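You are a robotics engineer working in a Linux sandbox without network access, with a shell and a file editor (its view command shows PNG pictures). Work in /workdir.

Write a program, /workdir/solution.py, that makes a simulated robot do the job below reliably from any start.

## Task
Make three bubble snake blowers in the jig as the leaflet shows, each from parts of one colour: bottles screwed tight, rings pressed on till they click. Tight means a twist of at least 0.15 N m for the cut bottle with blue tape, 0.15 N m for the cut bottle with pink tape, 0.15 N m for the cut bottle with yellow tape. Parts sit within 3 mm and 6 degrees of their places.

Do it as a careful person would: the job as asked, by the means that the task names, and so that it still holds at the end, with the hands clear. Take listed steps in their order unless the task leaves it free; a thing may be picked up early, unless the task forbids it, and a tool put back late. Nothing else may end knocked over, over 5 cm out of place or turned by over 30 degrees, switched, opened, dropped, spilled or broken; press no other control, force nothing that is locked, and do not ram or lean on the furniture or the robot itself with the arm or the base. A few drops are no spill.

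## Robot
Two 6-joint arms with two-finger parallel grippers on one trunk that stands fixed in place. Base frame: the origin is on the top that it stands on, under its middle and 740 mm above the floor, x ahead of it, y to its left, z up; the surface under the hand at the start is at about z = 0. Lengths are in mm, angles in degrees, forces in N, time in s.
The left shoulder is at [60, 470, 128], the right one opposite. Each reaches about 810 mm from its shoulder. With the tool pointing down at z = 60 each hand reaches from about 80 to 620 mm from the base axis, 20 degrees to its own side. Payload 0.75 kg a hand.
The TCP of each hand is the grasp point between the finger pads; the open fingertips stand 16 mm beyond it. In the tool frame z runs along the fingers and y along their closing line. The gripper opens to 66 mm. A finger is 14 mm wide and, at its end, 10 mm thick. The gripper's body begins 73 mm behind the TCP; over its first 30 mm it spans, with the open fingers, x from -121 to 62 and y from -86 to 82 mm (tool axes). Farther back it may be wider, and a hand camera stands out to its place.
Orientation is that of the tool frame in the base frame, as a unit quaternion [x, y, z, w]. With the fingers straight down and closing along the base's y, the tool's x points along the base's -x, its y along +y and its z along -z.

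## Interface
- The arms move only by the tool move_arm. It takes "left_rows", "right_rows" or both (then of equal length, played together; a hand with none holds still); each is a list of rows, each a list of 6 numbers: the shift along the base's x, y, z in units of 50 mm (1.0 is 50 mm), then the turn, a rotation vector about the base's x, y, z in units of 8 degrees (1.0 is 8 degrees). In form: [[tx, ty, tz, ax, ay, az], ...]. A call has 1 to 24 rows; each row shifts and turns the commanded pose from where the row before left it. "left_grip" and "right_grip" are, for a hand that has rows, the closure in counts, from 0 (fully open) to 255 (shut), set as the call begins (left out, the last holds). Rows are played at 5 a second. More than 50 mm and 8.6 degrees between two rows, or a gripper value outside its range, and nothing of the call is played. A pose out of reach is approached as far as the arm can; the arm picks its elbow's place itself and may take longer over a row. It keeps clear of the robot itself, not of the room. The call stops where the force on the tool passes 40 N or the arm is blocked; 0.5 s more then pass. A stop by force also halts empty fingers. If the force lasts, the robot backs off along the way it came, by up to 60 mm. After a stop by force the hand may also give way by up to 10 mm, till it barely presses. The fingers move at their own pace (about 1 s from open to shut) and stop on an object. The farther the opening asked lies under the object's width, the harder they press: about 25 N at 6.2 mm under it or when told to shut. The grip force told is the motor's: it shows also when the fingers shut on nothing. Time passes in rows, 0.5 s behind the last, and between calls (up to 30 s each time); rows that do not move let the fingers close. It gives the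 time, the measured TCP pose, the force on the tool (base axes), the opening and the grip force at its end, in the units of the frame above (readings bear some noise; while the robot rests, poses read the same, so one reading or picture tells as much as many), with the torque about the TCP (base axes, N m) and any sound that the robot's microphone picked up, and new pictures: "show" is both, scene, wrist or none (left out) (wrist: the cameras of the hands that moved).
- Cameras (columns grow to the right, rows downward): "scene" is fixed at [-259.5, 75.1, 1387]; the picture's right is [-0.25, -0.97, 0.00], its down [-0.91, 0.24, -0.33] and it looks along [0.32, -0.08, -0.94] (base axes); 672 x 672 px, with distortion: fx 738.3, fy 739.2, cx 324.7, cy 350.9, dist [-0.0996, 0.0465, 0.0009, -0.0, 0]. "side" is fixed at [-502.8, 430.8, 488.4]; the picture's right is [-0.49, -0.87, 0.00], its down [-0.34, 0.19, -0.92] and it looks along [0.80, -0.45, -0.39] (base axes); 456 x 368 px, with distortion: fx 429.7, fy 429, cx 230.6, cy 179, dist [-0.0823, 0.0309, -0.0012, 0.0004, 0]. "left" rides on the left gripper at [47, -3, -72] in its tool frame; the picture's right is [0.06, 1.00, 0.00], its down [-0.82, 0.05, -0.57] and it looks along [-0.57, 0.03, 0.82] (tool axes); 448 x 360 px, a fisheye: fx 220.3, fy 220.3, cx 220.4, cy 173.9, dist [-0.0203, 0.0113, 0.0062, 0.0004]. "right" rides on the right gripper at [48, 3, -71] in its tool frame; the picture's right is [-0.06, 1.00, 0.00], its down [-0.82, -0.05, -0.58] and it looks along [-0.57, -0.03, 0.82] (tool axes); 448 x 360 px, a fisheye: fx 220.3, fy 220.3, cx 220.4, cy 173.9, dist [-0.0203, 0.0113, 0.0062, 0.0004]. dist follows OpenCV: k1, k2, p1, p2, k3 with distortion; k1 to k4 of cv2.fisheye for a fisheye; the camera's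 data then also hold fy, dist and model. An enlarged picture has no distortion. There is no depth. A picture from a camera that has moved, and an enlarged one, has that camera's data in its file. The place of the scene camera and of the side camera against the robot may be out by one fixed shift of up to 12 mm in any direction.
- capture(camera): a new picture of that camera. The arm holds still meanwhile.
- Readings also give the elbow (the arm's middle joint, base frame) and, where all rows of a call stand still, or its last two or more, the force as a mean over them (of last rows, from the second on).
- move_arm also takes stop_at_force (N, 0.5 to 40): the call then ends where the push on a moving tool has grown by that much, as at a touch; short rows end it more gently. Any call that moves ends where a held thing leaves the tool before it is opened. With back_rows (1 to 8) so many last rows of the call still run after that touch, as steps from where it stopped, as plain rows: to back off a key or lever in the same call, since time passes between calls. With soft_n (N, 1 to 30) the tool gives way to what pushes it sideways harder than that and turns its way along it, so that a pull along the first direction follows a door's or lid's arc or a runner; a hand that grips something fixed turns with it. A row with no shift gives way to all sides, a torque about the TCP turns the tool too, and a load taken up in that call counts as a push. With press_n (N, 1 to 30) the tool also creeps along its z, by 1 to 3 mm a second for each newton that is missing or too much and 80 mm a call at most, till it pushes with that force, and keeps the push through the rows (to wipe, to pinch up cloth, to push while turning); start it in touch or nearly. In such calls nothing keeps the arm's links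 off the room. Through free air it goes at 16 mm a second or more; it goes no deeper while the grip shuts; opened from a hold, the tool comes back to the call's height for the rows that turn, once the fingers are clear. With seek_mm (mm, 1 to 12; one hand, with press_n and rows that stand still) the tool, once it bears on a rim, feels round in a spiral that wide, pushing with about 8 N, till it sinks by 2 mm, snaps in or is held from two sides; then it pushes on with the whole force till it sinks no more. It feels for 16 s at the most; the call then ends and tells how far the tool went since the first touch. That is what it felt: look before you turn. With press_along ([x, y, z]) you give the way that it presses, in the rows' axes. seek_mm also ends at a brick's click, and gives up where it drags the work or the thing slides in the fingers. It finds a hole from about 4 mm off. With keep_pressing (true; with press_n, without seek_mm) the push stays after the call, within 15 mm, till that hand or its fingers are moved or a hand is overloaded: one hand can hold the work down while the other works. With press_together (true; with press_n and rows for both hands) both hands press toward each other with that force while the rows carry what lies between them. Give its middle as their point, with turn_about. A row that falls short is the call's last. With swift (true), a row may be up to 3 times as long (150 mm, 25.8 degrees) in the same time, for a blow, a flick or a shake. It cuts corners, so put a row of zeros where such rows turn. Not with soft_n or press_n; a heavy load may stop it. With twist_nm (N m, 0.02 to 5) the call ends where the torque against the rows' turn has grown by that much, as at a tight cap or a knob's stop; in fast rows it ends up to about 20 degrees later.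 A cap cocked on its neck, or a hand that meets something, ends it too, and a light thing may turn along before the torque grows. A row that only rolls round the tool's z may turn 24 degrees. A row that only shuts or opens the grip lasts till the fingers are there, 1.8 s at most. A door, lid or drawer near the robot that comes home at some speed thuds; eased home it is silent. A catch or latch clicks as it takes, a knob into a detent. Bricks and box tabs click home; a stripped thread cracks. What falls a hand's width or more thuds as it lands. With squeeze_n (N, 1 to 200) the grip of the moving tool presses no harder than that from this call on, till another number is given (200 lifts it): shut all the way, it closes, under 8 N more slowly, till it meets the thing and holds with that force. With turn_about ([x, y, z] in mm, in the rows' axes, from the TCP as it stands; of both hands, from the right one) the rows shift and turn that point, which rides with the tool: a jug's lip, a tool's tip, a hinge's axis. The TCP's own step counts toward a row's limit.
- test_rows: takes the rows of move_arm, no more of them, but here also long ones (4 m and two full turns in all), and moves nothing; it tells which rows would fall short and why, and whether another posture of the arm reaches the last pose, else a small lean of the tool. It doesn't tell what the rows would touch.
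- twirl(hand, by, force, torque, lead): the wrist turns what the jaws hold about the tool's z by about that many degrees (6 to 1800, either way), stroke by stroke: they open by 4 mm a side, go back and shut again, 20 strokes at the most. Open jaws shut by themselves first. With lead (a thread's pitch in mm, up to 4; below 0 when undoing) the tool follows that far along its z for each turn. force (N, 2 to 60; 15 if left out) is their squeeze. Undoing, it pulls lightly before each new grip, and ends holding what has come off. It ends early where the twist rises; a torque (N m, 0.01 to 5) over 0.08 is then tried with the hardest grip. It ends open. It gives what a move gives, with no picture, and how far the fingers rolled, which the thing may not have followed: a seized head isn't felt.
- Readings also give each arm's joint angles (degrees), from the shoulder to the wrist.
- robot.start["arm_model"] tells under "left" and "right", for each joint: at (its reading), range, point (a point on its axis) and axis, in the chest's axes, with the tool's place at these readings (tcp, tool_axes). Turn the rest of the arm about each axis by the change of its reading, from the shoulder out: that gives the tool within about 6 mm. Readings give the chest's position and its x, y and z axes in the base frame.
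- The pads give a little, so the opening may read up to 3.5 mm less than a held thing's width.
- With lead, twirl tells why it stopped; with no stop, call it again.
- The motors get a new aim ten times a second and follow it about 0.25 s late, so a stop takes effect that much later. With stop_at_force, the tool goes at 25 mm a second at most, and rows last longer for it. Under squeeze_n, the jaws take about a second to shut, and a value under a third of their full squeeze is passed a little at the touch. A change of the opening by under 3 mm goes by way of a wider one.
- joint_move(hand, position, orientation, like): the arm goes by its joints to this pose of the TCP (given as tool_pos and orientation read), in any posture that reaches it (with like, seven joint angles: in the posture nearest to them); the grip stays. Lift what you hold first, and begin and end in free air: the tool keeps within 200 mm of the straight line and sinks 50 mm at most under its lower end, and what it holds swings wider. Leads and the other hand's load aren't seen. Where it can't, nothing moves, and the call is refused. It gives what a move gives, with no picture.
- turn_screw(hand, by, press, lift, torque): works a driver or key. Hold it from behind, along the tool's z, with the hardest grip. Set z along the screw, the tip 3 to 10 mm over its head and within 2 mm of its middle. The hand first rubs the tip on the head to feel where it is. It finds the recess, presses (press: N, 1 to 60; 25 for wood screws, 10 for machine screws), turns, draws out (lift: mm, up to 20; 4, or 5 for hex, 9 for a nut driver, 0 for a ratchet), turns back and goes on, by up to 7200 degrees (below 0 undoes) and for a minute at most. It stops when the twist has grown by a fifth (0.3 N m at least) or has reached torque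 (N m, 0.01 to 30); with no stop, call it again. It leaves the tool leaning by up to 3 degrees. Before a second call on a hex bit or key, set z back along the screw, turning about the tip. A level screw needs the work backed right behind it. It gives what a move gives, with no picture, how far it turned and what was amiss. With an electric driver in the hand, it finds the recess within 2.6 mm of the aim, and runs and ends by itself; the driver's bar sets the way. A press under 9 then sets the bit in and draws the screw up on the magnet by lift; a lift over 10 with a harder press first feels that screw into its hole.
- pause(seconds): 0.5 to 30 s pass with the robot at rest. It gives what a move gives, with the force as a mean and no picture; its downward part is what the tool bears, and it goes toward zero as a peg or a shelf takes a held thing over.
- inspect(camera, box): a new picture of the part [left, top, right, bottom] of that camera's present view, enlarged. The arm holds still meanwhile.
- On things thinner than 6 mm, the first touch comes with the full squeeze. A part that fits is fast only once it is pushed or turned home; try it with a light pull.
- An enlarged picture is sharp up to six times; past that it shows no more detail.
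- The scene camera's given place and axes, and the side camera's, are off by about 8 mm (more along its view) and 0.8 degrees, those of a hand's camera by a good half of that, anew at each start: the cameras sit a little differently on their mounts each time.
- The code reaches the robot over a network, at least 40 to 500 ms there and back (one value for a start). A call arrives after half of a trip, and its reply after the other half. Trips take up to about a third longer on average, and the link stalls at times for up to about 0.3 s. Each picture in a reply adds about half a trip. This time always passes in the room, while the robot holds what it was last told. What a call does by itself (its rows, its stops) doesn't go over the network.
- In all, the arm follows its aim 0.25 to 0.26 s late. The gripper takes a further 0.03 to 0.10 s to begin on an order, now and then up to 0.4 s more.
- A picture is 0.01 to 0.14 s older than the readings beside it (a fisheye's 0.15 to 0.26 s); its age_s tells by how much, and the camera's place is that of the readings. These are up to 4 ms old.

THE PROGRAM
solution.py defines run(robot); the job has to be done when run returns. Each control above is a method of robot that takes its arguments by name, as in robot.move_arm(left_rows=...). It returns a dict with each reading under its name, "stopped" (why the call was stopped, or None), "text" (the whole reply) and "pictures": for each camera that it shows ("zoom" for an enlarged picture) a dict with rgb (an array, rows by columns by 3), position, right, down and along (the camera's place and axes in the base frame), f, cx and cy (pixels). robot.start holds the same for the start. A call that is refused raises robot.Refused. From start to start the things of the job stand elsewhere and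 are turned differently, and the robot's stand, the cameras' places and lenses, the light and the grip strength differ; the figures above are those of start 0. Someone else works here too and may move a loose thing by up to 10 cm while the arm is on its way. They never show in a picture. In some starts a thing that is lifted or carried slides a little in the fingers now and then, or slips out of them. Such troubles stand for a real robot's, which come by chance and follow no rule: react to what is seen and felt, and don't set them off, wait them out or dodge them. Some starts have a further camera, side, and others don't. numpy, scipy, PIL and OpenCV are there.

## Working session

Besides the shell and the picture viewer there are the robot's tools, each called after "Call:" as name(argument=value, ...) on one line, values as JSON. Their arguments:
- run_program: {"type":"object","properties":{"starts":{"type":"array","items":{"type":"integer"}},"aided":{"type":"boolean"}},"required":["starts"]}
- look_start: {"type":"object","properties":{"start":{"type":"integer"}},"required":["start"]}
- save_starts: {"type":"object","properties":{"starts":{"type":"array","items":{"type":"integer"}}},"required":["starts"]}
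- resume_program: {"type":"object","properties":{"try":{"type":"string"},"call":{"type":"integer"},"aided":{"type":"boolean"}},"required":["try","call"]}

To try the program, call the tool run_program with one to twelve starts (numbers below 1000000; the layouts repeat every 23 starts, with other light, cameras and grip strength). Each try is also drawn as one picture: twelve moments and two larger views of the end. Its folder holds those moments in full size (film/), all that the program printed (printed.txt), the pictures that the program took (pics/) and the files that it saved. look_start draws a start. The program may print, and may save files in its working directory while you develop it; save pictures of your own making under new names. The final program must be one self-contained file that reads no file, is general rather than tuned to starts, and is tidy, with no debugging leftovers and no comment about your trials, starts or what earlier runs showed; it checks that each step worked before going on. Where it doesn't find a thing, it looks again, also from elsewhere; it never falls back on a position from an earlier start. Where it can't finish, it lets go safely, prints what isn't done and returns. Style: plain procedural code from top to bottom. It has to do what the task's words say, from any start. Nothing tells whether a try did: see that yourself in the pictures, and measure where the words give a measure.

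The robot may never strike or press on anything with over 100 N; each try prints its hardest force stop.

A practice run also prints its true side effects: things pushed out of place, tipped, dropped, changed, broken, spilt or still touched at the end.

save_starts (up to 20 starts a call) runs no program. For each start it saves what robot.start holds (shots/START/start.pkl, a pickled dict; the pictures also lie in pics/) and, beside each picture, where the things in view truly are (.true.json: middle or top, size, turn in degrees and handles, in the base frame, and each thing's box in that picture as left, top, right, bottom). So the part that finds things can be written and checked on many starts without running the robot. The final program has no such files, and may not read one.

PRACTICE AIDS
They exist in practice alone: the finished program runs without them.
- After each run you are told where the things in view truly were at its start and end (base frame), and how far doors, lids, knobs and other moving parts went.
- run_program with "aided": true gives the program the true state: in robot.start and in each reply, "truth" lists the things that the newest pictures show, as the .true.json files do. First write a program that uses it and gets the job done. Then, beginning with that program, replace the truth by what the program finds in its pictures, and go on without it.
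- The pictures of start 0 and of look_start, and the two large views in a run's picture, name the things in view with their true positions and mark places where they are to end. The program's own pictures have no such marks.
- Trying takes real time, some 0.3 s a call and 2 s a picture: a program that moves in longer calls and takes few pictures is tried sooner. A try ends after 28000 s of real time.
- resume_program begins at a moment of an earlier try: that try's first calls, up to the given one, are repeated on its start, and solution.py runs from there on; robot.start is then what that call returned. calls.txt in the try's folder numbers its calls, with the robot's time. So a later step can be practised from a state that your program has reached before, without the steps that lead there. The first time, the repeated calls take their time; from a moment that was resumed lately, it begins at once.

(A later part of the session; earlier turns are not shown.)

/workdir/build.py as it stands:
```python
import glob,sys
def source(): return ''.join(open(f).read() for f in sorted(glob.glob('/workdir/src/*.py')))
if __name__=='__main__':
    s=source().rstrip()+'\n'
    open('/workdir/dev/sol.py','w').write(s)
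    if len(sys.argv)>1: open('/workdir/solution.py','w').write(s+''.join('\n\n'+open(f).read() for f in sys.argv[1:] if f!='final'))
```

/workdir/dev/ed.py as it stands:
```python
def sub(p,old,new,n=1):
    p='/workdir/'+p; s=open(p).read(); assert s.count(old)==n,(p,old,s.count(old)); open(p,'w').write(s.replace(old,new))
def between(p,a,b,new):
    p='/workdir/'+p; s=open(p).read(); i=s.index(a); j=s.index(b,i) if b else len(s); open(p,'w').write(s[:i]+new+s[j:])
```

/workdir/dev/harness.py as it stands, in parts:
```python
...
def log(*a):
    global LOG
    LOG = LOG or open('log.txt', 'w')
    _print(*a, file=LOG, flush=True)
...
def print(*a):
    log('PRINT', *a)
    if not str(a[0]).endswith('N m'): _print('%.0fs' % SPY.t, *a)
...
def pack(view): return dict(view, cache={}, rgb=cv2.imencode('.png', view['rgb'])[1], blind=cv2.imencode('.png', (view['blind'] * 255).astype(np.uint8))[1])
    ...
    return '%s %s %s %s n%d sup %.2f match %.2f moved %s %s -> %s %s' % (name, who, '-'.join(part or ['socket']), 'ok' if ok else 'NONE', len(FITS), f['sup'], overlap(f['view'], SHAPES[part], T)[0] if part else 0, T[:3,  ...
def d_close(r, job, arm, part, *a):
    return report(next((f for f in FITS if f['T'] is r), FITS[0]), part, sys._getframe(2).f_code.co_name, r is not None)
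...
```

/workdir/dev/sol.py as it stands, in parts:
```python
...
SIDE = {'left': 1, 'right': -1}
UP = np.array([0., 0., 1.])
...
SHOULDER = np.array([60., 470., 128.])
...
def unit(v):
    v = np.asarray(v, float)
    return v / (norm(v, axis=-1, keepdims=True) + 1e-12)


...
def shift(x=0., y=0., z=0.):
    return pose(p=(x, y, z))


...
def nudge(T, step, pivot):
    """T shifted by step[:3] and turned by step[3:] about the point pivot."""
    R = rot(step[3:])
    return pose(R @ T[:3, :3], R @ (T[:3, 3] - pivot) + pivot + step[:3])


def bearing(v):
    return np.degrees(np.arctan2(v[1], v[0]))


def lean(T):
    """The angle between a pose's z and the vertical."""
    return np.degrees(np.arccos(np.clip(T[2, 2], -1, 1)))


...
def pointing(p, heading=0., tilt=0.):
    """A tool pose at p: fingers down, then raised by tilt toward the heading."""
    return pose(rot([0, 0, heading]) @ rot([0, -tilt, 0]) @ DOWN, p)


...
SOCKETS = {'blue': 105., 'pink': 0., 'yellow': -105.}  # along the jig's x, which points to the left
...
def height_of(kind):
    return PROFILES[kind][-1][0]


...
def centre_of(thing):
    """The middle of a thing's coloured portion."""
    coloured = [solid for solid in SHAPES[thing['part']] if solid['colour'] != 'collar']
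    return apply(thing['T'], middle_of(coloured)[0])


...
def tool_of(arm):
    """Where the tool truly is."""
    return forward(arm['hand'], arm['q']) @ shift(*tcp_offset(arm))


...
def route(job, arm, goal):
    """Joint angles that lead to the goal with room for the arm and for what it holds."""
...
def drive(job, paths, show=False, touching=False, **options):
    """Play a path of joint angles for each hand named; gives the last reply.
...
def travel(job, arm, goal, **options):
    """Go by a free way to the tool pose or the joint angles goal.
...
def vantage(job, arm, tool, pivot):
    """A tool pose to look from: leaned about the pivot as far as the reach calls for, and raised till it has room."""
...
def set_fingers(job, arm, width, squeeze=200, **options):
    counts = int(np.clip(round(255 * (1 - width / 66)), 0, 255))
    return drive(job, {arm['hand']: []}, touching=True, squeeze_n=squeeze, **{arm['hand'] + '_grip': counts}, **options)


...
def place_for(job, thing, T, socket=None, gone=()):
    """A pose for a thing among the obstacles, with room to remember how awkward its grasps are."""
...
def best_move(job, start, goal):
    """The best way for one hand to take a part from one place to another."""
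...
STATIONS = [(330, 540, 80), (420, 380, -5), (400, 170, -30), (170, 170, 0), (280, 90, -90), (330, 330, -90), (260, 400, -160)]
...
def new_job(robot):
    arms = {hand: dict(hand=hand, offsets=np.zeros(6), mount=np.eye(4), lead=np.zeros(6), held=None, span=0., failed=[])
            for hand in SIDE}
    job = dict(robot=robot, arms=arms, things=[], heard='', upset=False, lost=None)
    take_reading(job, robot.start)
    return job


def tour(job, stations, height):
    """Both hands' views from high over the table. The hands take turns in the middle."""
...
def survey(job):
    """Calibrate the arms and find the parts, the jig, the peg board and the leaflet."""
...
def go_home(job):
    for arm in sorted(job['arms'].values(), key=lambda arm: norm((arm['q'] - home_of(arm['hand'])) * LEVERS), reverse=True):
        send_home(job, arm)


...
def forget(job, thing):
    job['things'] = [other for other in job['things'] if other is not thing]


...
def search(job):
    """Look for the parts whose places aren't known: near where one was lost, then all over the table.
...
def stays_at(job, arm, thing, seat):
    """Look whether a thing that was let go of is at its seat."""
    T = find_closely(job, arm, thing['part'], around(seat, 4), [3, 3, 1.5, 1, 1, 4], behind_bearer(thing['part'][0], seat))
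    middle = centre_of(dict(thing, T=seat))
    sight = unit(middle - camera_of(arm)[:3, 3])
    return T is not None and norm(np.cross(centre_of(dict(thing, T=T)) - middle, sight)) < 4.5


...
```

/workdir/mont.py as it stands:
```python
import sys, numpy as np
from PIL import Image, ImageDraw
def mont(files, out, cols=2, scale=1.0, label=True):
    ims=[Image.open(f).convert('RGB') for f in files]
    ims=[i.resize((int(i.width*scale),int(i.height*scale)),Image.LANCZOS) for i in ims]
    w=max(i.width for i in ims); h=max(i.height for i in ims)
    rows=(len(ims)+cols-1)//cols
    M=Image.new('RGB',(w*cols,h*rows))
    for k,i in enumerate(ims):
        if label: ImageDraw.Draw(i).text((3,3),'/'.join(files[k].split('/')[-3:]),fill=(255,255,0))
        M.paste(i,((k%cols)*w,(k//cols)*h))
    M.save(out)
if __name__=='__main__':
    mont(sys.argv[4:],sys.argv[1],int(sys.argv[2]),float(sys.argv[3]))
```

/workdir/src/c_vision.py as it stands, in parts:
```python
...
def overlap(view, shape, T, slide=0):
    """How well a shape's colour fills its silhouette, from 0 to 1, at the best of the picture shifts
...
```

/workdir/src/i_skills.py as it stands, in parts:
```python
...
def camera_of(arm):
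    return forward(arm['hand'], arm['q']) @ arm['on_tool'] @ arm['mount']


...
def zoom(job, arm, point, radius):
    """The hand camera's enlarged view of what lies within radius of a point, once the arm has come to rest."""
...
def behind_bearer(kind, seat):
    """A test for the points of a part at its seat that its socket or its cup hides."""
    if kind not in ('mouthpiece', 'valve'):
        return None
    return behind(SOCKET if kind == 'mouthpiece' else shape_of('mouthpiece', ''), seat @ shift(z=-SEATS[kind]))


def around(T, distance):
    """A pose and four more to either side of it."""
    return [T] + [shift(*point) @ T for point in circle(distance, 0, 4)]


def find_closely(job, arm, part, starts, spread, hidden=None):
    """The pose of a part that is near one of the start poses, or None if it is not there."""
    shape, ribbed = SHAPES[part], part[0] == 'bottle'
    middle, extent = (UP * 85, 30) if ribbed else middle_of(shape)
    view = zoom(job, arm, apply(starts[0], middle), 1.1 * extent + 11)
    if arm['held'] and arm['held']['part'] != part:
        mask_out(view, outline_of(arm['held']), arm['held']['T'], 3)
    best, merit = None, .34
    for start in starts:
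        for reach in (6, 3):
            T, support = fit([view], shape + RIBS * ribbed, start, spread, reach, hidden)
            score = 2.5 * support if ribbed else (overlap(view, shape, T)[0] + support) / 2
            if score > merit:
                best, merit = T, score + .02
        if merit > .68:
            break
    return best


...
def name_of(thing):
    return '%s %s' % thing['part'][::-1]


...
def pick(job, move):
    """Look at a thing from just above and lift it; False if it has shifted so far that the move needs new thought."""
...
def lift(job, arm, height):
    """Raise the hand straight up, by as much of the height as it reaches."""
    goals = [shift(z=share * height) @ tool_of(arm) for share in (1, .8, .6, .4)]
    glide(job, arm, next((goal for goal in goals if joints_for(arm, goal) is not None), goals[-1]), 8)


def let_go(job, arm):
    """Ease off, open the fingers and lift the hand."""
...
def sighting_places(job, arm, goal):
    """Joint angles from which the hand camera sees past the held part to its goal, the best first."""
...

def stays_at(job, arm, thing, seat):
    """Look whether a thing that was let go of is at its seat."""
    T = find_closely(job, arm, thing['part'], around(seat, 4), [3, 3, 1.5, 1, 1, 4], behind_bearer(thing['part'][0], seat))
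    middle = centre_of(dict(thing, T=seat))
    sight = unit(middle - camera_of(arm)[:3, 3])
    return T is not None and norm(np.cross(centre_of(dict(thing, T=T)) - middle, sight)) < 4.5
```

View /workdir/tmp/m.png

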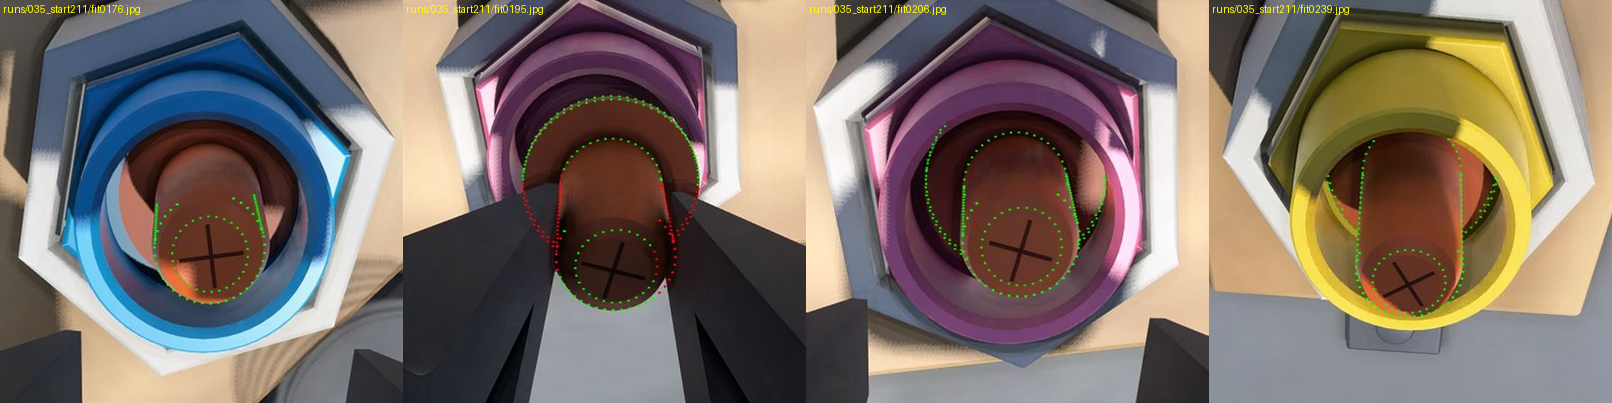

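```bash
cd /workdir
python3 - <<'E'
import re,glob,collections,numpy as np
R=collections.defaultdict(list)
for f in sorted(glob.glob('/workdir/runs/02[67]*/log.txt')+glob.glob('/workdir/runs/03*/log.txt')):
    for l in open(f):
        m=re.search(r'(fit\d+) (\w+) (\w+)-(\w+) (\w+) n(\d+) sup (\S+) match (\S+)',l)
        if m:
            s,k=float(m[7]),float(m[8]); R[m[2],m[3]].append((2.5*s if m[3]=='bottle' else (s+k)/2,m[5],f.split('/')[-2][:3]+'_'+f.split('/')[-2][9:]+'/'+m[1][3:]))
for k,v in sorted(R.items()):
    v.sort(); ok=[x for x in v if x[1]=='ok']
    print(k,len(v),np.percentile([x[0] for x in ok],[0,5,25,50]).round(2),'low',[x[2] for x in ok[:2]],'NONE',[(round(x[0],2),x[2]) for x in v if x[1]!='ok'][-6:])
E
```

```text
('measure_in_hand', 'bottle') 134 [0.38 0.43 0.52 0.58] low ['031_34/0280', '026_18/0215'] NONE [(0.28, '031_36/0569')]
('measure_in_hand', 'hood') 84 [0.64 0.66 0.68 0.69] low ['026_12/0775', '026_12/0807'] NONE []
('measure_in_hand', 'mouthpiece') 140 [0.48 0.57 0.71 0.76] low ['026_16/0103', '026_14/0169'] NONE []
('measure_in_hand', 'ring') 77 [0.44 0.48 0.53 0.56] low ['026_17/0747', '027_24/0621'] NONE []
('measure_in_hand', 'valve') 132 [0.5  0.55 0.71 0.74] low ['026_18/0190', '026_16/0238'] NONE []
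('pick', 'bottle') 121 [0.4  0.5  0.58 0.62] low ['031_36/0557', '026_12/0547'] NONE []
('pick', 'hood') 69 [0.6  0.63 0.66 0.66] low ['026_12/0758', '026_12/0795'] NONE [(0.0, '031_36/0763')]
('pick', 'mouthpiece') 137 [0.44 0.65 0.72 0.75] low ['031_44/0221', '031_44/0195'] NONE [(0.01, '031_43/0109'), (0.01, '035_203/0024'), (0.04, '031_44/0043'), (0.09, '031_44/0247'), (0.24, '031_44/0131'), (0.24, '031_44/0163')]
('pick', 'ring') 71 [0.5  0.53 0.58 0.62] low ['026_22/0559', '031_25/0631'] NONE []
('pick', 'valve') 90 [0.6  0.64 0.7  0.73] low ['026_12/0427', '035_211/0244'] NONE [(0.0, '027_24/0183'), (0.0, '031_28/0183')]
('set_down', 'bottle') 47 [0.43 0.46 0.55 0.6 ] low ['027_30/0390', '031_36/0616'] NONE [(0.33, '031_36/0579')]
('set_down', 'hood') 2 [0.67 0.67 0.67 0.67] low ['026_22/0490', '026_12/0753'] NONE []
('set_down', 'mouthpiece') 16 [0.57 0.66 0.76 0.78] low ['026_14/0211', '026_16/0181'] NONE [(0.25, '026_16/0119')]
('set_down', 'ring') 4 [0.63 0.64 0.66 0.67] low ['035_209/0602', '031_43/0750'] NONE []
('set_down', 'valve') 2 [0.7 0.7 0.7 0.7] low ['026_12/0322', '026_17/0295'] NONE []
('sight_seat', 'bottle') 69 [0.38 0.41 0.55 0.6 ] low ['031_23/0547', '031_23/0580'] NONE [(0.25, '031_23/0544'), (0.3, '031_23/0576')]
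('sight_seat', 'hood') 73 [0.6  0.64 0.66 0.68] low ['027_24/0587', '027_32/0630'] NONE []
('sight_seat', 'mouthpiece') 179 [0.44 0.53 0.58 0.68] low ['027_32/0446', '031_31/0161'] NONE []
('stays_at', 'bottle') 68 [0.45 0.52 0.62 0.68] low ['031_36/0550', '031_36/0671'] NONE []
('stays_at', 'hood') 66 [0.62 0.66 0.68 0.7 ] low ['027_30/0502', '031_34/0560'] NONE []
('stays_at', 'mouthpiece') 90 [0.55 0.65 0.7  0.72] low ['026_18/0069', '031_25/0103'] NONE []
('stays_at', 'ring') 64 [0.44 0.47 0.5  0.52] low ['027_42/0631', '026_17/0707'] NONE []
('stays_at', 'valve') 85 [0.43 0.46 0.52 0.55] low ['035_207/0260', '027_30/0150'] NONE [(0.32, '035_211/0206'), (0.34, '026_12/0422')]
```

```bash
cd /workdir && python3 mont.py tmp/m.png 5 0.75 runs/031_start36/fit0{557,569,579,616}.jpg runs/031_start23/fit0{544,547,576,580}.jpg runs/031_start34/fit0280.jpg runs/026_start12/fit0422.jpg; grep "fit05[5-9]\|PRINT\|PLAN" runs/031_start36/log.txt | grep -A12 -B2 fit0557 | cut -c1-250
```

```text
    fit0550 stays_at bottle-blue ok n10 sup 0.18 match 0.13 moved [1.7 0.1 0.3] [-0.6 -0.7 -0.3] -> [307.5   0.8  45. ] lean [-0.7  0.5] yaw -158.3 TRUE [305   5 103] tilt 0 err [ 1.9 -3.7  0. ]
    PLAN ('bottle', 'pink') at [388.8  26.2  23.5] lean [57.3 -0.6] yaw 80.2 cost 19.0 left tilt 31 socket None -> [376.  455.2  24. ] lean [ 28.6 -49.6] yaw -60.0 cpu 1484
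    fit0557 pick bottle-pink ok n10 sup 0.16 match 0.74 moved [1.5 0.1 2.5] [-0.1  2.2  0.4] -> [390.4  26.3  26. ] lean [57.3 -0.2] yaw 106.4 TRUE [446  31  24] tilt 90 err [ 2.4 -4.9  0.5]
    fit0569 measure_in_hand bottle-pink NONE n22 sup 0.11 match 0.54 moved [ 4.3 -0.7 -3. ] [-0.6 -1.4 -1.8] -> [380.7 454.6  65.1] lean [ 27.1 -50.5] yaw -24.3 TRUE [396 411  67] tilt 88 err [12.1 -7.5 -0.3]
    fit0579 set_down bottle-pink NONE n10 sup 0.13 match 0.69 moved [-0.6 -0.1  2.4] [1.4 0.8 0.1] -> [373.8 454.6  26.4] lean [ 28.7 -49.5] yaw 119.4 TRUE [393 409  24] tilt 90 err [ 9.9 -4.5  0.8]
    PLAN ('bottle', 'pink') at [371.9 454.7  22.5] lean [ 28.9 -49.5] yaw 173.8 cost 10.8 left tilt 44 socket None -> [ 120. -120.    0.] lean [0. 0.] yaw 80.0 cpu 1511
    fit0590 pick bottle-pink ok n10 sup 0.20 match 0.82 moved [0.8 0.1 2.2] [1.3 0.5 0. ] -> [372.7 454.8  24.7] lean [ 28.9 -49.5] yaw -150.7 TRUE [393 409  24] tilt 90 err [ 8.9 -4.3  0.7]
    PLAN ('bottle', 'pink') at [ 119.9 -114.    -0.1] lean [0. 0.] yaw 80.4 cost 2.0 right tilt 0 socket pink -> [ 305.5 -104.4   43.7] lean [ 0.1 -0.1] yaw 49.2 cpu 1528
PRINT pink bottle: turned by 740 degrees, to a twist of 0.35 N m
    PLAN ('bottle', 'yellow') at [151.7 205.9  -0.6] lean [0. 0.] yaw -2.1 cost 6.0 left tilt 0 socket None -> [150.   0.   0.] lean [0. 0.] yaw -20.0 cpu 1550
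    PLAN ('bottle', 'yellow') at [149.2   1.3  -0.1] lean [0. 0.] yaw -20.0 cost 2.0 right tilt 0 socket yellow -> [ 304.1 -209.4   43.6] lean [ 0.1 -0.1] yaw -50.8 cpu 1564
PRINT yellow bottle: turned by 754 degrees, to a twist of 0.45 N m
    PLAN ('hood', 'yellow') at [ 240.3 -595.    -0.2] lean [0. 0.] yaw 0.1 cost 2.2 right tilt 0 socket yellow -> [ 304.2 -209.6  139.6] lean [ 0.1 -0.1] yaw 86.8 cpu 1581
PRINT the yellow hood is not where it was
    PLAN ('hood', 'pink') at [ 210.8 -115.7    0.6] lean [0. 0.] yaw -0.2 cost 2.3 right tilt 0 socket pink -> [ 305.6 -104.6  139.7] lean [ 0.1 -0.1] yaw -84.0 cpu 1585
```

View /workdir/tmp/m.png

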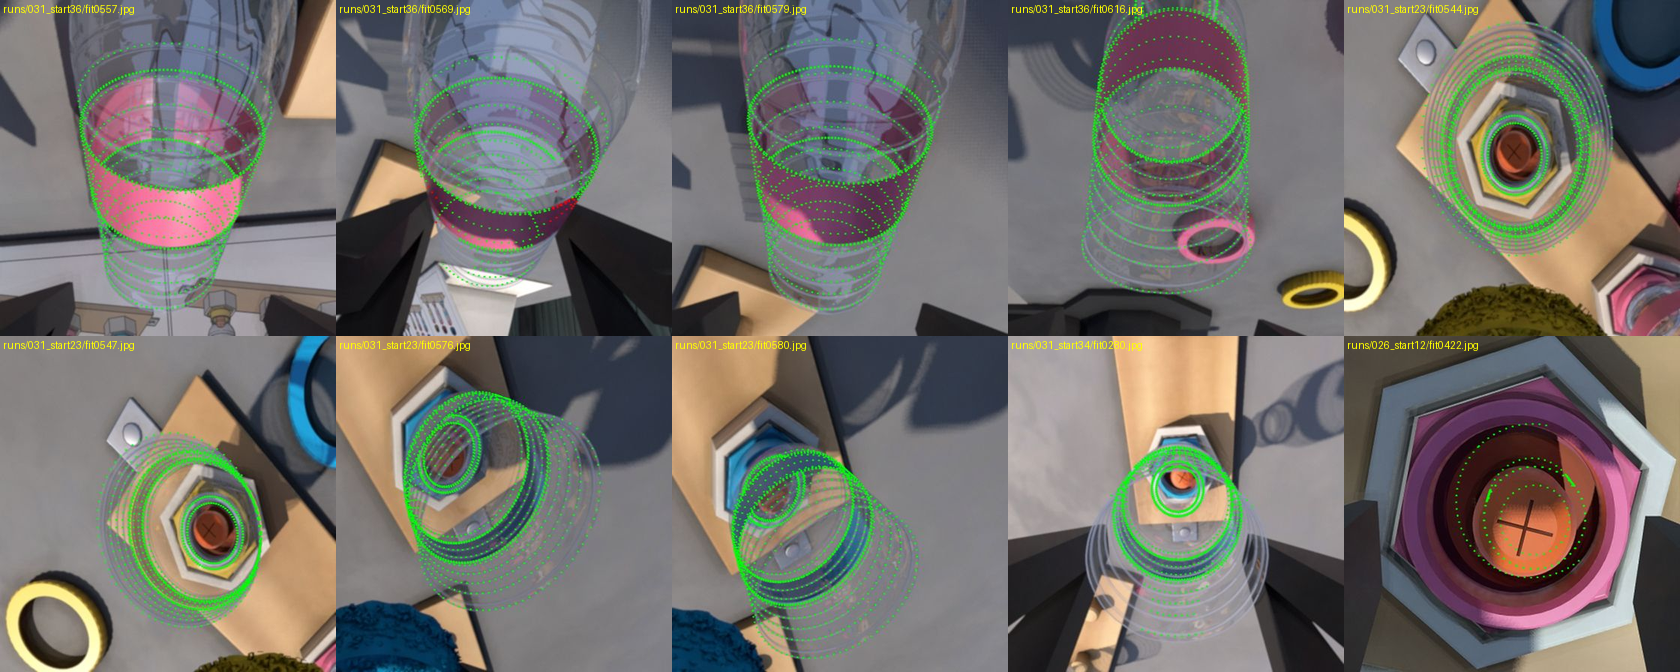

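```bash
cd /workdir && python3 - <<'E'
import sys; sys.path.insert(0,'dev')
from ed import *
sub('src/i_skills.py','''            score = 2.5 * support if ribbed else (overlap(view, shape, T)[0] + support) / 2
''','''            match = overlap(view, shape, T)[0]
            score = max(2.5 * support, (match + 2.5 * support) / 2) if ribbed else (match + support) / 2
''',1)
sub('src/i_skills.py','def find_closely(job, arm, part, starts, spread, hidden=None):','def find_closely(job, arm, part, starts, spread, hidden=None, least=.34):',1)
sub('src/i_skills.py','best, merit = None, .34','best, merit = None, least',1)
between('src/i_skills.py','def stays_at(',None,'''def stays_at(job, arm, thing, seat):
    """Look whether a thing that was let go of is at its seat; if it seems not to be, look again from elsewhere."""
    tool, middle = tool_of(arm), centre_of(dict(thing, T=seat))
    for angle in (0, 50, -50):
        if angle:
            travel(job, arm, vantage(job, arm, nudge(tool, np.r_[15 * UP, angle * UP], middle), middle))
        T = find_closely(job, arm, thing['part'], around(seat, 4), [3, 3, 1.5, 1, 1, 4],
                         behind_bearer(thing['part'][0], seat), least=.28)
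        sight = unit(middle - camera_of(arm)[:3, 3])
        if T is not None and norm(np.cross(centre_of(dict(thing, T=T)) - middle, sight)) < 4.5:
            return True
    return False


''')
sub('dev/harness.py',"def d_close(r, job, arm, part, *a):","def d_close(r, job, arm, part, *a, **k):",1)
E
cat > dev/drop1.py <<'E'
def _run(robot):
    job = new_job(robot); survey(job)
    rng = np.random.default_rng(int(abs(robot.start['left_tool_pos'][0]) * 10))
    order = [t for kind in ('hood', 'ring', 'valve', 'mouthpiece', 'bottle') for t in job['things'] if t['part'][0] == kind]
    Z = {'mouthpiece': 12.6, 'valve': 42.6, 'bottle': 44.3, 'hood': 140, 'ring': 151}
    for thing in order:
        kind = thing['part'][0]
        try:
            colour = thing['part'][1] if kind != 'valve' else 'pink'
            goal = job['jig'] @ shift(SOCKETS[colour], 0, Z[kind])
            move = dict(best_move(job, place_for(job, thing, thing['T']), place_for(job, thing, goal, colour)), thing=thing)
            if np.isinf(move['cost']) or not pick(job, move): continue
            arm = move['arm']
            q = next(sighting_places(job, arm, move['goal']))
            path = route(job, arm, q); n = int(rng.integers(1, len(path) + 1))
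            drive(job, {arm['hand']: path[:n]})
            before = thing['T'].copy(); arm['held'] = None
            set_fingers(job, arm, 66)
            robot.pause(seconds=3)
            lift(job, arm, 60); forget(job, thing)
            robot.capture(camera='scene')
            c = [t for t in SPY.truth if kind in t['name'] and (kind == 'valve' or thing['part'][1] in t['name'])]
            c = [t for t in c if all(norm(centre_of(o)[:2] - t['centre'][:2]) > 14 for o in job['things'] if o['part'] == thing['part'])] or c
            t = min(c, key=lambda t: norm(before[:2, 3] - t['centre'][:2])) if c else None
            log('DROP', name_of(thing), before[:3, 3].round(), 'lean %.0f ->' % lean(before), t and (t['centre'], t['tilt']), 'dist %.0f' % norm(before[:2, 3] - t['centre'][:2]) if t else '')
            if t:
                job['things'].append(dict(thing, T=shift(*t['centre'][:2], max(0, t['centre'][2] - height_of(kind) / 2))))
                p = np.array(t['centre'], float)
                try:
                    travel(job, arm, vantage(job, arm, pointing(p + UP * 45, bearing(p - SHOULDER * [1, SIDE[arm['hand']], 1])), p))
                    v = zoom(job, arm, p, 45); pickle.dump((pack(v), t, thing['part']), open('drop%04d.pkl' % SPY.n, 'wb'))
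                    cv2.imwrite('drop%04d_%s_%d.jpg' % (SPY.n, kind, t['tilt']), v['rgb'][..., ::-1])
                except RuntimeError as e: log('PRINT', e)
        except RuntimeError as e:
            log('PRINT', e)
            for arm in job['arms'].values():
                if arm['held']: let_go(job, arm)
    go_home(job)
    views = tour(job, STATIONS, 235); robot.capture(camera='scene')
    pickle.dump(([pack(v) for v in views], SPY.truth), open('after.pkl', 'wb'))
E
python3 build.py dev/harness.py dev/drop1.py
```

```text
(no output)
```

Call:
run_program(starts=[2,10,17,22], aided=true)

```text
start 2: the program ran to its end; ended at 597 s after 280 calls; force stops 0; side effects: none; picture: runs/036_start2/film.png
truly, at the start (base frame, mm): blue mouthpiece middle [142.0, 155.0, 22.0], turned 162.0 degrees; one-way valve middle [342.0, 324.0, 13.0], turned 67.0 degrees; blue terry hood middle [211.0, -27.0, 11.0], turned 4.0 degrees; pink mouthpiece middle [166.0, 233.0, 22.0], turned -68.0 degrees; one-way valve middle [206.0, 528.0, 13.0], turned -51.0 degrees; pink terry hood middle [440.0, -137.0, 11.0], turned 89.0 degrees; yellow mouthpiece middle [233.0, 152.0, 22.0], turned 77.0 degrees; one-way valve middle [262.0, 525.0, 13.0], turned -147.0 degrees; yellow terry hood middle [218.0, -198.0, 11.0], turned -137.0 degrees; cut bottle with blue tape middle [364.0, -33.0, 58.0], turned 57.0 degrees; blue clamp ring middle [434.0, -246.0, 7.0], turned 123.0 degrees; cut bottle with pink tape middle [362.0, 118.0, 58.0], turned -162.0 degrees; pink clamp ring middle [274.0, -294.0, 7.0], turned -149.0 degrees; cut bottle with yellow tape middle [233.0, 316.0, 58.0], turned -56.0 degrees; yellow clamp ring middle [216.0, -444.0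, 7.0], turned 150.0 degrees; peg board middle [415.0, 390.0, 17.0], turned -90.0 degrees
truly, at the end (base frame, mm): blue mouthpiece middle [71.0, 82.0, 19.0], turned 133.0 degrees; one-way valve middle [202.0, 51.0, 13.0], turned -66.0 degrees; blue terry hood middle [225.0, 152.0, 27.0], turned -49.0 degrees; pink mouthpiece middle [208.0, 130.0, 19.0], turned -101.0 degrees; one-way valve middle [384.0, 221.0, 10.0], turned 92.0 degrees; pink terry hood middle [375.0, 50.0, 11.0], turned -106.0 degrees; yellow mouthpiece middle [170.0, 176.0, 19.0], turned 143.0 degrees; one-way valve middle [354.0, 371.0, 13.0], turned 123.0 degrees; yellow terry hood middle [257.0, -139.0, 11.0], turned -135.0 degrees; cut bottle with blue tape middle [364.0, -33.0, 58.0], turned 57.0 degrees; blue clamp ring middle [433.0, 79.0, 7.0], turned 66.0 degrees; cut bottle with pink tape middle [467.0, 118.0, 24.0], turned 36.0 degrees; pink clamp ring middle [296.0, -268.0, 7.0], turned -152.0 degrees; cut bottle with yellow tape middle [319.0, 153.0, 62.0], turned -178.0 degrees; yellow clamp ring middle [159.0, -403.0, 7.0], turned 147.0 degrees; peg board middle [415.0, 390.0, 17.0], turned -90.0 degrees

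start 10: the program ran to its end; ended at 609 s after 307 calls; force stops 0; side effects: none; picture: runs/036_start10/film.png
truly, at the start (base frame, mm): blue mouthpiece middle [-2.0, 131.0, 22.0], turned 40.0 degrees; one-way valve middle [485.0, 96.0, 13.0], turned 164.0 degrees; blue terry hood middle [136.0, -145.0, 11.0], turned 75.0 degrees; pink mouthpiece middle [154.0, 305.0, 22.0], turned 85.0 degrees; one-way valve middle [240.0, 36.0, 13.0], turned -130.0 degrees; pink terry hood middle [143.0, 101.0, 11.0], turned -54.0 degrees; yellow mouthpiece middle [218.0, 462.0, 22.0], turned -83.0 degrees; one-way valve middle [509.0, 285.0, 13.0], turned -28.0 degrees; yellow terry hood middle [88.0, -233.0, 11.0], turned 131.0 degrees; cut bottle with blue tape middle [395.0, 87.0, 58.0], turned -132.0 degrees; blue clamp ring middle [246.0, -450.0, 7.0], turned 143.0 degrees; cut bottle with pink tape middle [367.0, 465.0, 58.0], turned 55.0 degrees; pink clamp ring middle [373.0, -357.0, 7.0], turned -124.0 degrees; cut bottle with yellow tape middle [232.0, 288.0, 58.0], turned -11.0 degrees; yellow clamp ring middle [440.0, -198.0, 7.0], turned 107.0 degrees; peg board middle [415.0, 290.0, 17.0], turned -90.0 degrees
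truly, at the end (base frame, mm): blue mouthpiece middle [204.0, 182.0, 18.0], turned 117.0 degrees; one-way valve middle [489.0, 76.0, 13.0], turned 155.0 degrees; blue terry hood middle [83.0, -135.0, 11.0], turned 77.0 degrees; pink mouthpiece middle [192.0, 133.0, 19.0], turned 36.0 degrees; one-way valve middle [245.0, 53.0, 13.0], turned -129.0 degrees; pink terry hood middle [182.0, 86.0, 11.0], turned -43.0 degrees; yellow mouthpiece middle [527.0, -60.0, 19.0], turned 162.0 degrees; one-way valve middle [498.0, 158.0, 13.0], turned -45.0 degrees; yellow terry hood middle [94.0, -208.0, 11.0], turned 130.0 degrees; cut bottle with blue tape middle [475.0, 108.0, 24.0], turned -88.0 degrees; blue clamp ring middle [442.0, -130.0, 7.0], turned 119.0 degrees; cut bottle with pink tape middle [385.0, 113.0, 26.0], turned -153.0 degrees; pink clamp ring middle [422.0, -225.0, 7.0], turned -111.0 degrees; cut bottle with yellow tape middle [232.0, 288.0, 58.0], turned -11.0 degrees; yellow clamp ring middle [145.0, -206.0, 18.0], turned 87.0 degrees; peg board middle [415.0, 290.0, 17.0], turned -90.0 degrees

start 17: the program ran to its end; ended at 537 s after 281 calls; force stops 0; side effects: none; picture: runs/036_start17/film.png
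truly, at the start (base frame, mm): blue mouthpiece middle [203.0, 447.0, 22.0], turned -110.0 degrees; one-way valve middle [313.0, 283.0, 13.0], turned -160.0 degrees; blue terry hood middle [111.0, -334.0, 11.0], turned -110.0 degrees; pink mouthpiece middle [186.0, 91.0, 22.0], turned -14.0 degrees; one-way valve middle [143.0, 171.0, 13.0], turned 125.0 degrees; pink terry hood middle [233.0, -98.0, 11.0], turned -13.0 degrees; yellow mouthpiece middle [393.0, 61.0, 22.0], turned -96.0 degrees; one-way valve middle [235.0, 177.0, 13.0], turned -95.0 degrees; yellow terry hood middle [233.0, -198.0, 11.0], turned -110.0 degrees; cut bottle with blue tape middle [191.0, 293.0, 58.0], turned -110.0 degrees; blue clamp ring middle [426.0, -137.0, 7.0], turned 84.0 degrees; cut bottle with pink tape middle [268.0, 25.0, 70.0], turned 157.0 degrees; pink clamp ring middle [322.0, -451.0, 7.0], turned 143.0 degrees; cut bottle with yellow tape middle [474.0, 145.0, 58.0], turned -2.0 degrees; yellow clamp ring middle [428.0, -247.0, 7.0], turned -143.0 degrees; peg board middle [415.0, 290.0, 17.0], turned -90.0 degrees
truly, at the end (base frame, mm): blue mouthpiece middle [203.0, 447.0, 22.0], turned -110.0 degrees; one-way valve middle [248.0, 321.0, 13.0], turned -161.0 degrees; blue terry hood middle [229.0, 116.0, 11.0], turned 13.0 degrees; pink mouthpiece middle [185.0, 91.0, 22.0], turned -14.0 degrees; one-way valve middle [378.0, 120.0, 13.0], turned -138.0 degrees; pink terry hood middle [363.0, -36.0, 19.0], turned 89.0 degrees; yellow mouthpiece middle [370.0, 83.0, 19.0], turned -170.0 degrees; one-way valve middle [240.0, 195.0, 13.0], turned -87.0 degrees; yellow terry hood middle [239.0, -185.0, 11.0], turned -112.0 degrees; cut bottle with blue tape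 middle [194.0, 290.0, 58.0], turned -112.0 degrees; blue clamp ring middle [417.0, -67.0, 7.0], turned 88.0 degrees; cut bottle with pink tape middle [268.0, 257.0, 24.0], turned 2.0 degrees; pink clamp ring middle [419.0, -205.0, 17.0], turned 178.0 degrees; cut bottle with yellow tape middle [474.0, 145.0, 58.0], turned -2.0 degrees; yellow clamp ring middle [428.0, -228.0, 7.0], turned -142.0 degrees; peg board middle [415.0, 290.0, 17.0], turned -90.0 degrees

start 22: the program ran to its end; ended at 629 s after 297 calls; force stops 0; side effects: none; picture: runs/036_start22/film.png
truly, at the start (base frame, mm): blue mouthpiece middle [535.0, 416.0, 22.0], turned 25.0 degrees; one-way valve middle [491.0, 199.0, 13.0], turned -174.0 degrees; blue terry hood middle [362.0, -327.0, 11.0], turned 63.0 degrees; pink mouthpiece middle [241.0, 402.0, 22.0], turned -153.0 degrees; one-way valve middle [135.0, 343.0, 13.0], turned -171.0 degrees; pink terry hood middle [449.0, -158.0, 11.0], turned -109.0 degrees; yellow mouthpiece middle [321.0, 625.0, 22.0], turned -38.0 degrees; one-way valve middle [596.0, 464.0, 13.0], turned 78.0 degrees; yellow terry hood middle [157.0, -52.0, 11.0], turned 164.0 degrees; cut bottle with blue tape middle [251.0, 305.0, 58.0], turned 46.0 degrees; blue clamp ring middle [255.0, -250.0, 7.0], turned 166.0 degrees; cut bottle with pink tape middle [189.0, 209.0, 58.0], turned 25.0 degrees; pink clamp ring middle [145.0, -308.0, 7.0], turned 166.0 degrees; cut bottle with yellow tape middle [299.0, 498.0, 58.0], turned -159.0 degrees; yellow clamp ring middle [415.0, 22.0, 7.0], turned 26.0 degrees; peg board middle [415.0, 390.0, 17.0], turned -90.0 degrees
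truly, at the end (base frame, mm): blue mouthpiece middle [528.0, 397.0, 22.0], turned 24.0 degrees; one-way valve middle [469.0, 157.0, 10.0], turned -42.0 degrees; blue terry hood middle [434.0, 52.0, 20.0], turned -25.0 degrees; pink mouthpiece middle [322.0, 336.0, 22.0], turned -118.0 degrees; one-way valve middle [135.0, 343.0, 13.0], turned -171.0 degrees; pink terry hood middle [436.0, -7.0, 20.0], turned -73.0 degrees; yellow mouthpiece middle [363.0, 595.0, 22.0], turned -45.0 degrees; one-way valve middle [562.0, 466.0, 13.0], turned 80.0 degrees; yellow terry hood middle [235.0, 85.0, 11.0], turned -37.0 degrees; cut bottle with blue tape middle [415.0, 107.0, 24.0], turned -41.0 degrees; blue clamp ring middle [255.0, -251.0, 7.0], turned 166.0 degrees; cut bottle with pink tape middle [202.0, 186.0, 58.0], turned 24.0 degrees; pink clamp ring middle [266.0, 52.0, 25.0], turned -36.0 degrees; cut bottle with yellow tape middle [181.0, -217.0, 24.0], turned -90.0 degrees; yellow clamp ring middle [415.0, 22.0, 7.0], turned 25.0 degrees; peg board middle [415.0, 390.0, 17.0], turned -90.0 degrees
```

```bash
cd /workdir; grep -h "DROP\|PRINT" runs/036*/log.txt | sed 's/^DROP \w* //' | sort | cut -c1-110; python3 mont.py tmp/m.png 7 0.52 $(ls runs/036*/drop*.jpg | grep -v "_0.jpg" | sort -t_ -k3)
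```

```text
PRINT the blue hood is not where it was
PRINT the fingers did not get down round the blue mouthpiece
PRINT the fingers did not get down round the orange valve
PRINT the orange valve is not where it was
PRINT the yellow ring is not where it was
bottle [201. 290. 136.] lean 0 -> ([194.0, 290.0, 58.0], 0) dist 7
bottle [202. 187.  48.] lean 1 -> ([202.0, 186.0, 58.0], 0) dist 1
bottle [293.  89.  87.] lean 2 -> ([317.0, 152.0, 62.0], 84) dist 68
bottle [306.  32.  89.] lean 2 -> ([268.0, 257.0, 24.0], 90) dist 228
bottle [316.  55.  86.] lean 2 -> ([181.0, -217.0, 24.0], 90) dist 303
bottle [319. 169.  82.] lean 0 -> ([415.0, 107.0, 24.0], 90) dist 114
bottle [342.  90.  77.] lean 1 -> ([467.0, 118.0, 24.0], 90) dist 128
bottle [344.  38.  80.] lean 2 -> ([385.0, 113.0, 26.0], 78) dist 86
bottle [359. 111.  94.] lean 1 -> ([465.0, 109.0, 24.0], 90) dist 106
hood [ 101. -208.   49.] lean 1 -> ([102.0, -206.0, 11.0], 0) dist 2
hood [ 245. -187.   42.] lean 1 -> ([239.0, -185.0, 11.0], 0) dist 7
hood [ 256. -138.   84.] lean 1 -> ([257.0, -139.0, 11.0], 0) dist 1
hood [199.  91. 105.] lean 1 -> ([199.0, 91.0, 11.0], 0) dist 0
hood [267.  35. 188.] lean 8 -> ([229.0, 116.0, 11.0], 180) dist 89
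hood [286.  18. 130.] lean 0 -> ([236.0, 85.0, 11.0], 180) dist 83
hood [313. -10. 169.] lean 5 -> ([363.0, -36.0, 19.0], 162) dist 57
hood [314. 131. 214.] lean 1 -> ([268.0, 157.0, 40.0], 122) dist 52
hood [366.  80. 189.] lean 0 -> ([374.0, 51.0, 11.0], 180) dist 31
hood [428.  51. 122.] lean 33 -> ([431.0, 50.0, 20.0], 21) dist 3
hood [438.  -3. 120.] lean 2 -> ([436.0, -7.0, 20.0], 20) dist 4
mouthpiece [210.  78.  74.] lean 0 -> ([204.0, 182.0, 18.0], 69) dist 104
mouthpiece [232. 101.  94.] lean 8 -> ([192.0, 133.0, 19.0], 90) dist 51
mouthpiece [254. 130.  90.] lean 1 -> ([208.0, 130.0, 19.0], 90) dist 46
mouthpiece [258. 157.  84.] lean 2 -> ([71.0, 82.0, 19.0], 90) dist 201
mouthpiece [310.  72. 158.] lean 18 -> ([527.0, -60.0, 19.0], 90) dist 254
mouthpiece [324. 333. 192.] lean 2 -> ([322.0, 336.0, 22.0], 0) dist 4
mouthpiece [368. 593.  55.] lean 0 -> ([363.0, 595.0, 22.0], 0) dist 5
mouthpiece [385.  41.  97.] lean 5 -> ([370.0, 83.0, 19.0], 90) dist 45
mouthpiece [532. 393.  47.] lean 1 -> ([528.0, 397.0, 22.0], 0) dist 5
ring [ 292. -271.   47.] lean 4 -> ([296.0, -268.0, 7.0], 0) dist 5
ring [ 293. -118.  197.] lean 0 -> ([145.0, -206.0, 18.0], 24) dist 172
ring [ 415. -230.   84.] lean 1 -> ([422.0, -225.0, 7.0], 0) dist 8
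ring [ 428. -209.  142.] lean 1 -> ([419.0, -205.0, 17.0], 20) dist 10
ring [ 435. -231.   49.] lean 0 -> ([428.0, -228.0, 7.0], 0) dist 8
ring [ 442. -138.  118.] lean 16 -> ([442.0, -130.0, 7.0], 0) dist 8
ring [271.  47. 158.] lean 6 -> ([266.0, 52.0, 25.0], 12) dist 7
ring [418.  97. 187.] lean 21 -> ([433.0, 80.0, 7.0], 0) dist 23
ring [424. -70.  68.] lean 1 -> ([417.0, -67.0, 7.0], 0) dist 8
valve [243. 182.  93.] lean 4 -> ([240.0, 196.0, 13.0], 0) dist 15
valve [245.  45.  66.] lean 3 -> ([245.0, 53.0, 13.0], 0) dist 8
valve [270. 108.  92.] lean 1 -> ([202.0, 51.0, 13.0], 0) dist 88
valve [327. 199.  99.] lean 5 -> ([384.0, 221.0, 10.0], 104) dist 61
valve [342.  30. 160.] lean 6 -> ([372.0, 108.0, 13.0], 0) dist 84
valve [351. 370.  86.] lean 2 -> ([354.0, 371.0, 13.0], 0) dist 3
valve [439. 143.  55.] lean 0 -> ([469.0, 157.0, 10.0], 104) dist 33
valve [482. 145. 108.] lean 6 -> ([498.0, 158.0, 13.0], 0) dist 20
valve [484.  71. 160.] lean 12 -> ([489.0, 76.0, 13.0], 0) dist 7
valve [566. 462. 156.] lean 2 -> ([562.0, 466.0, 13.0], 0) dist 6
```

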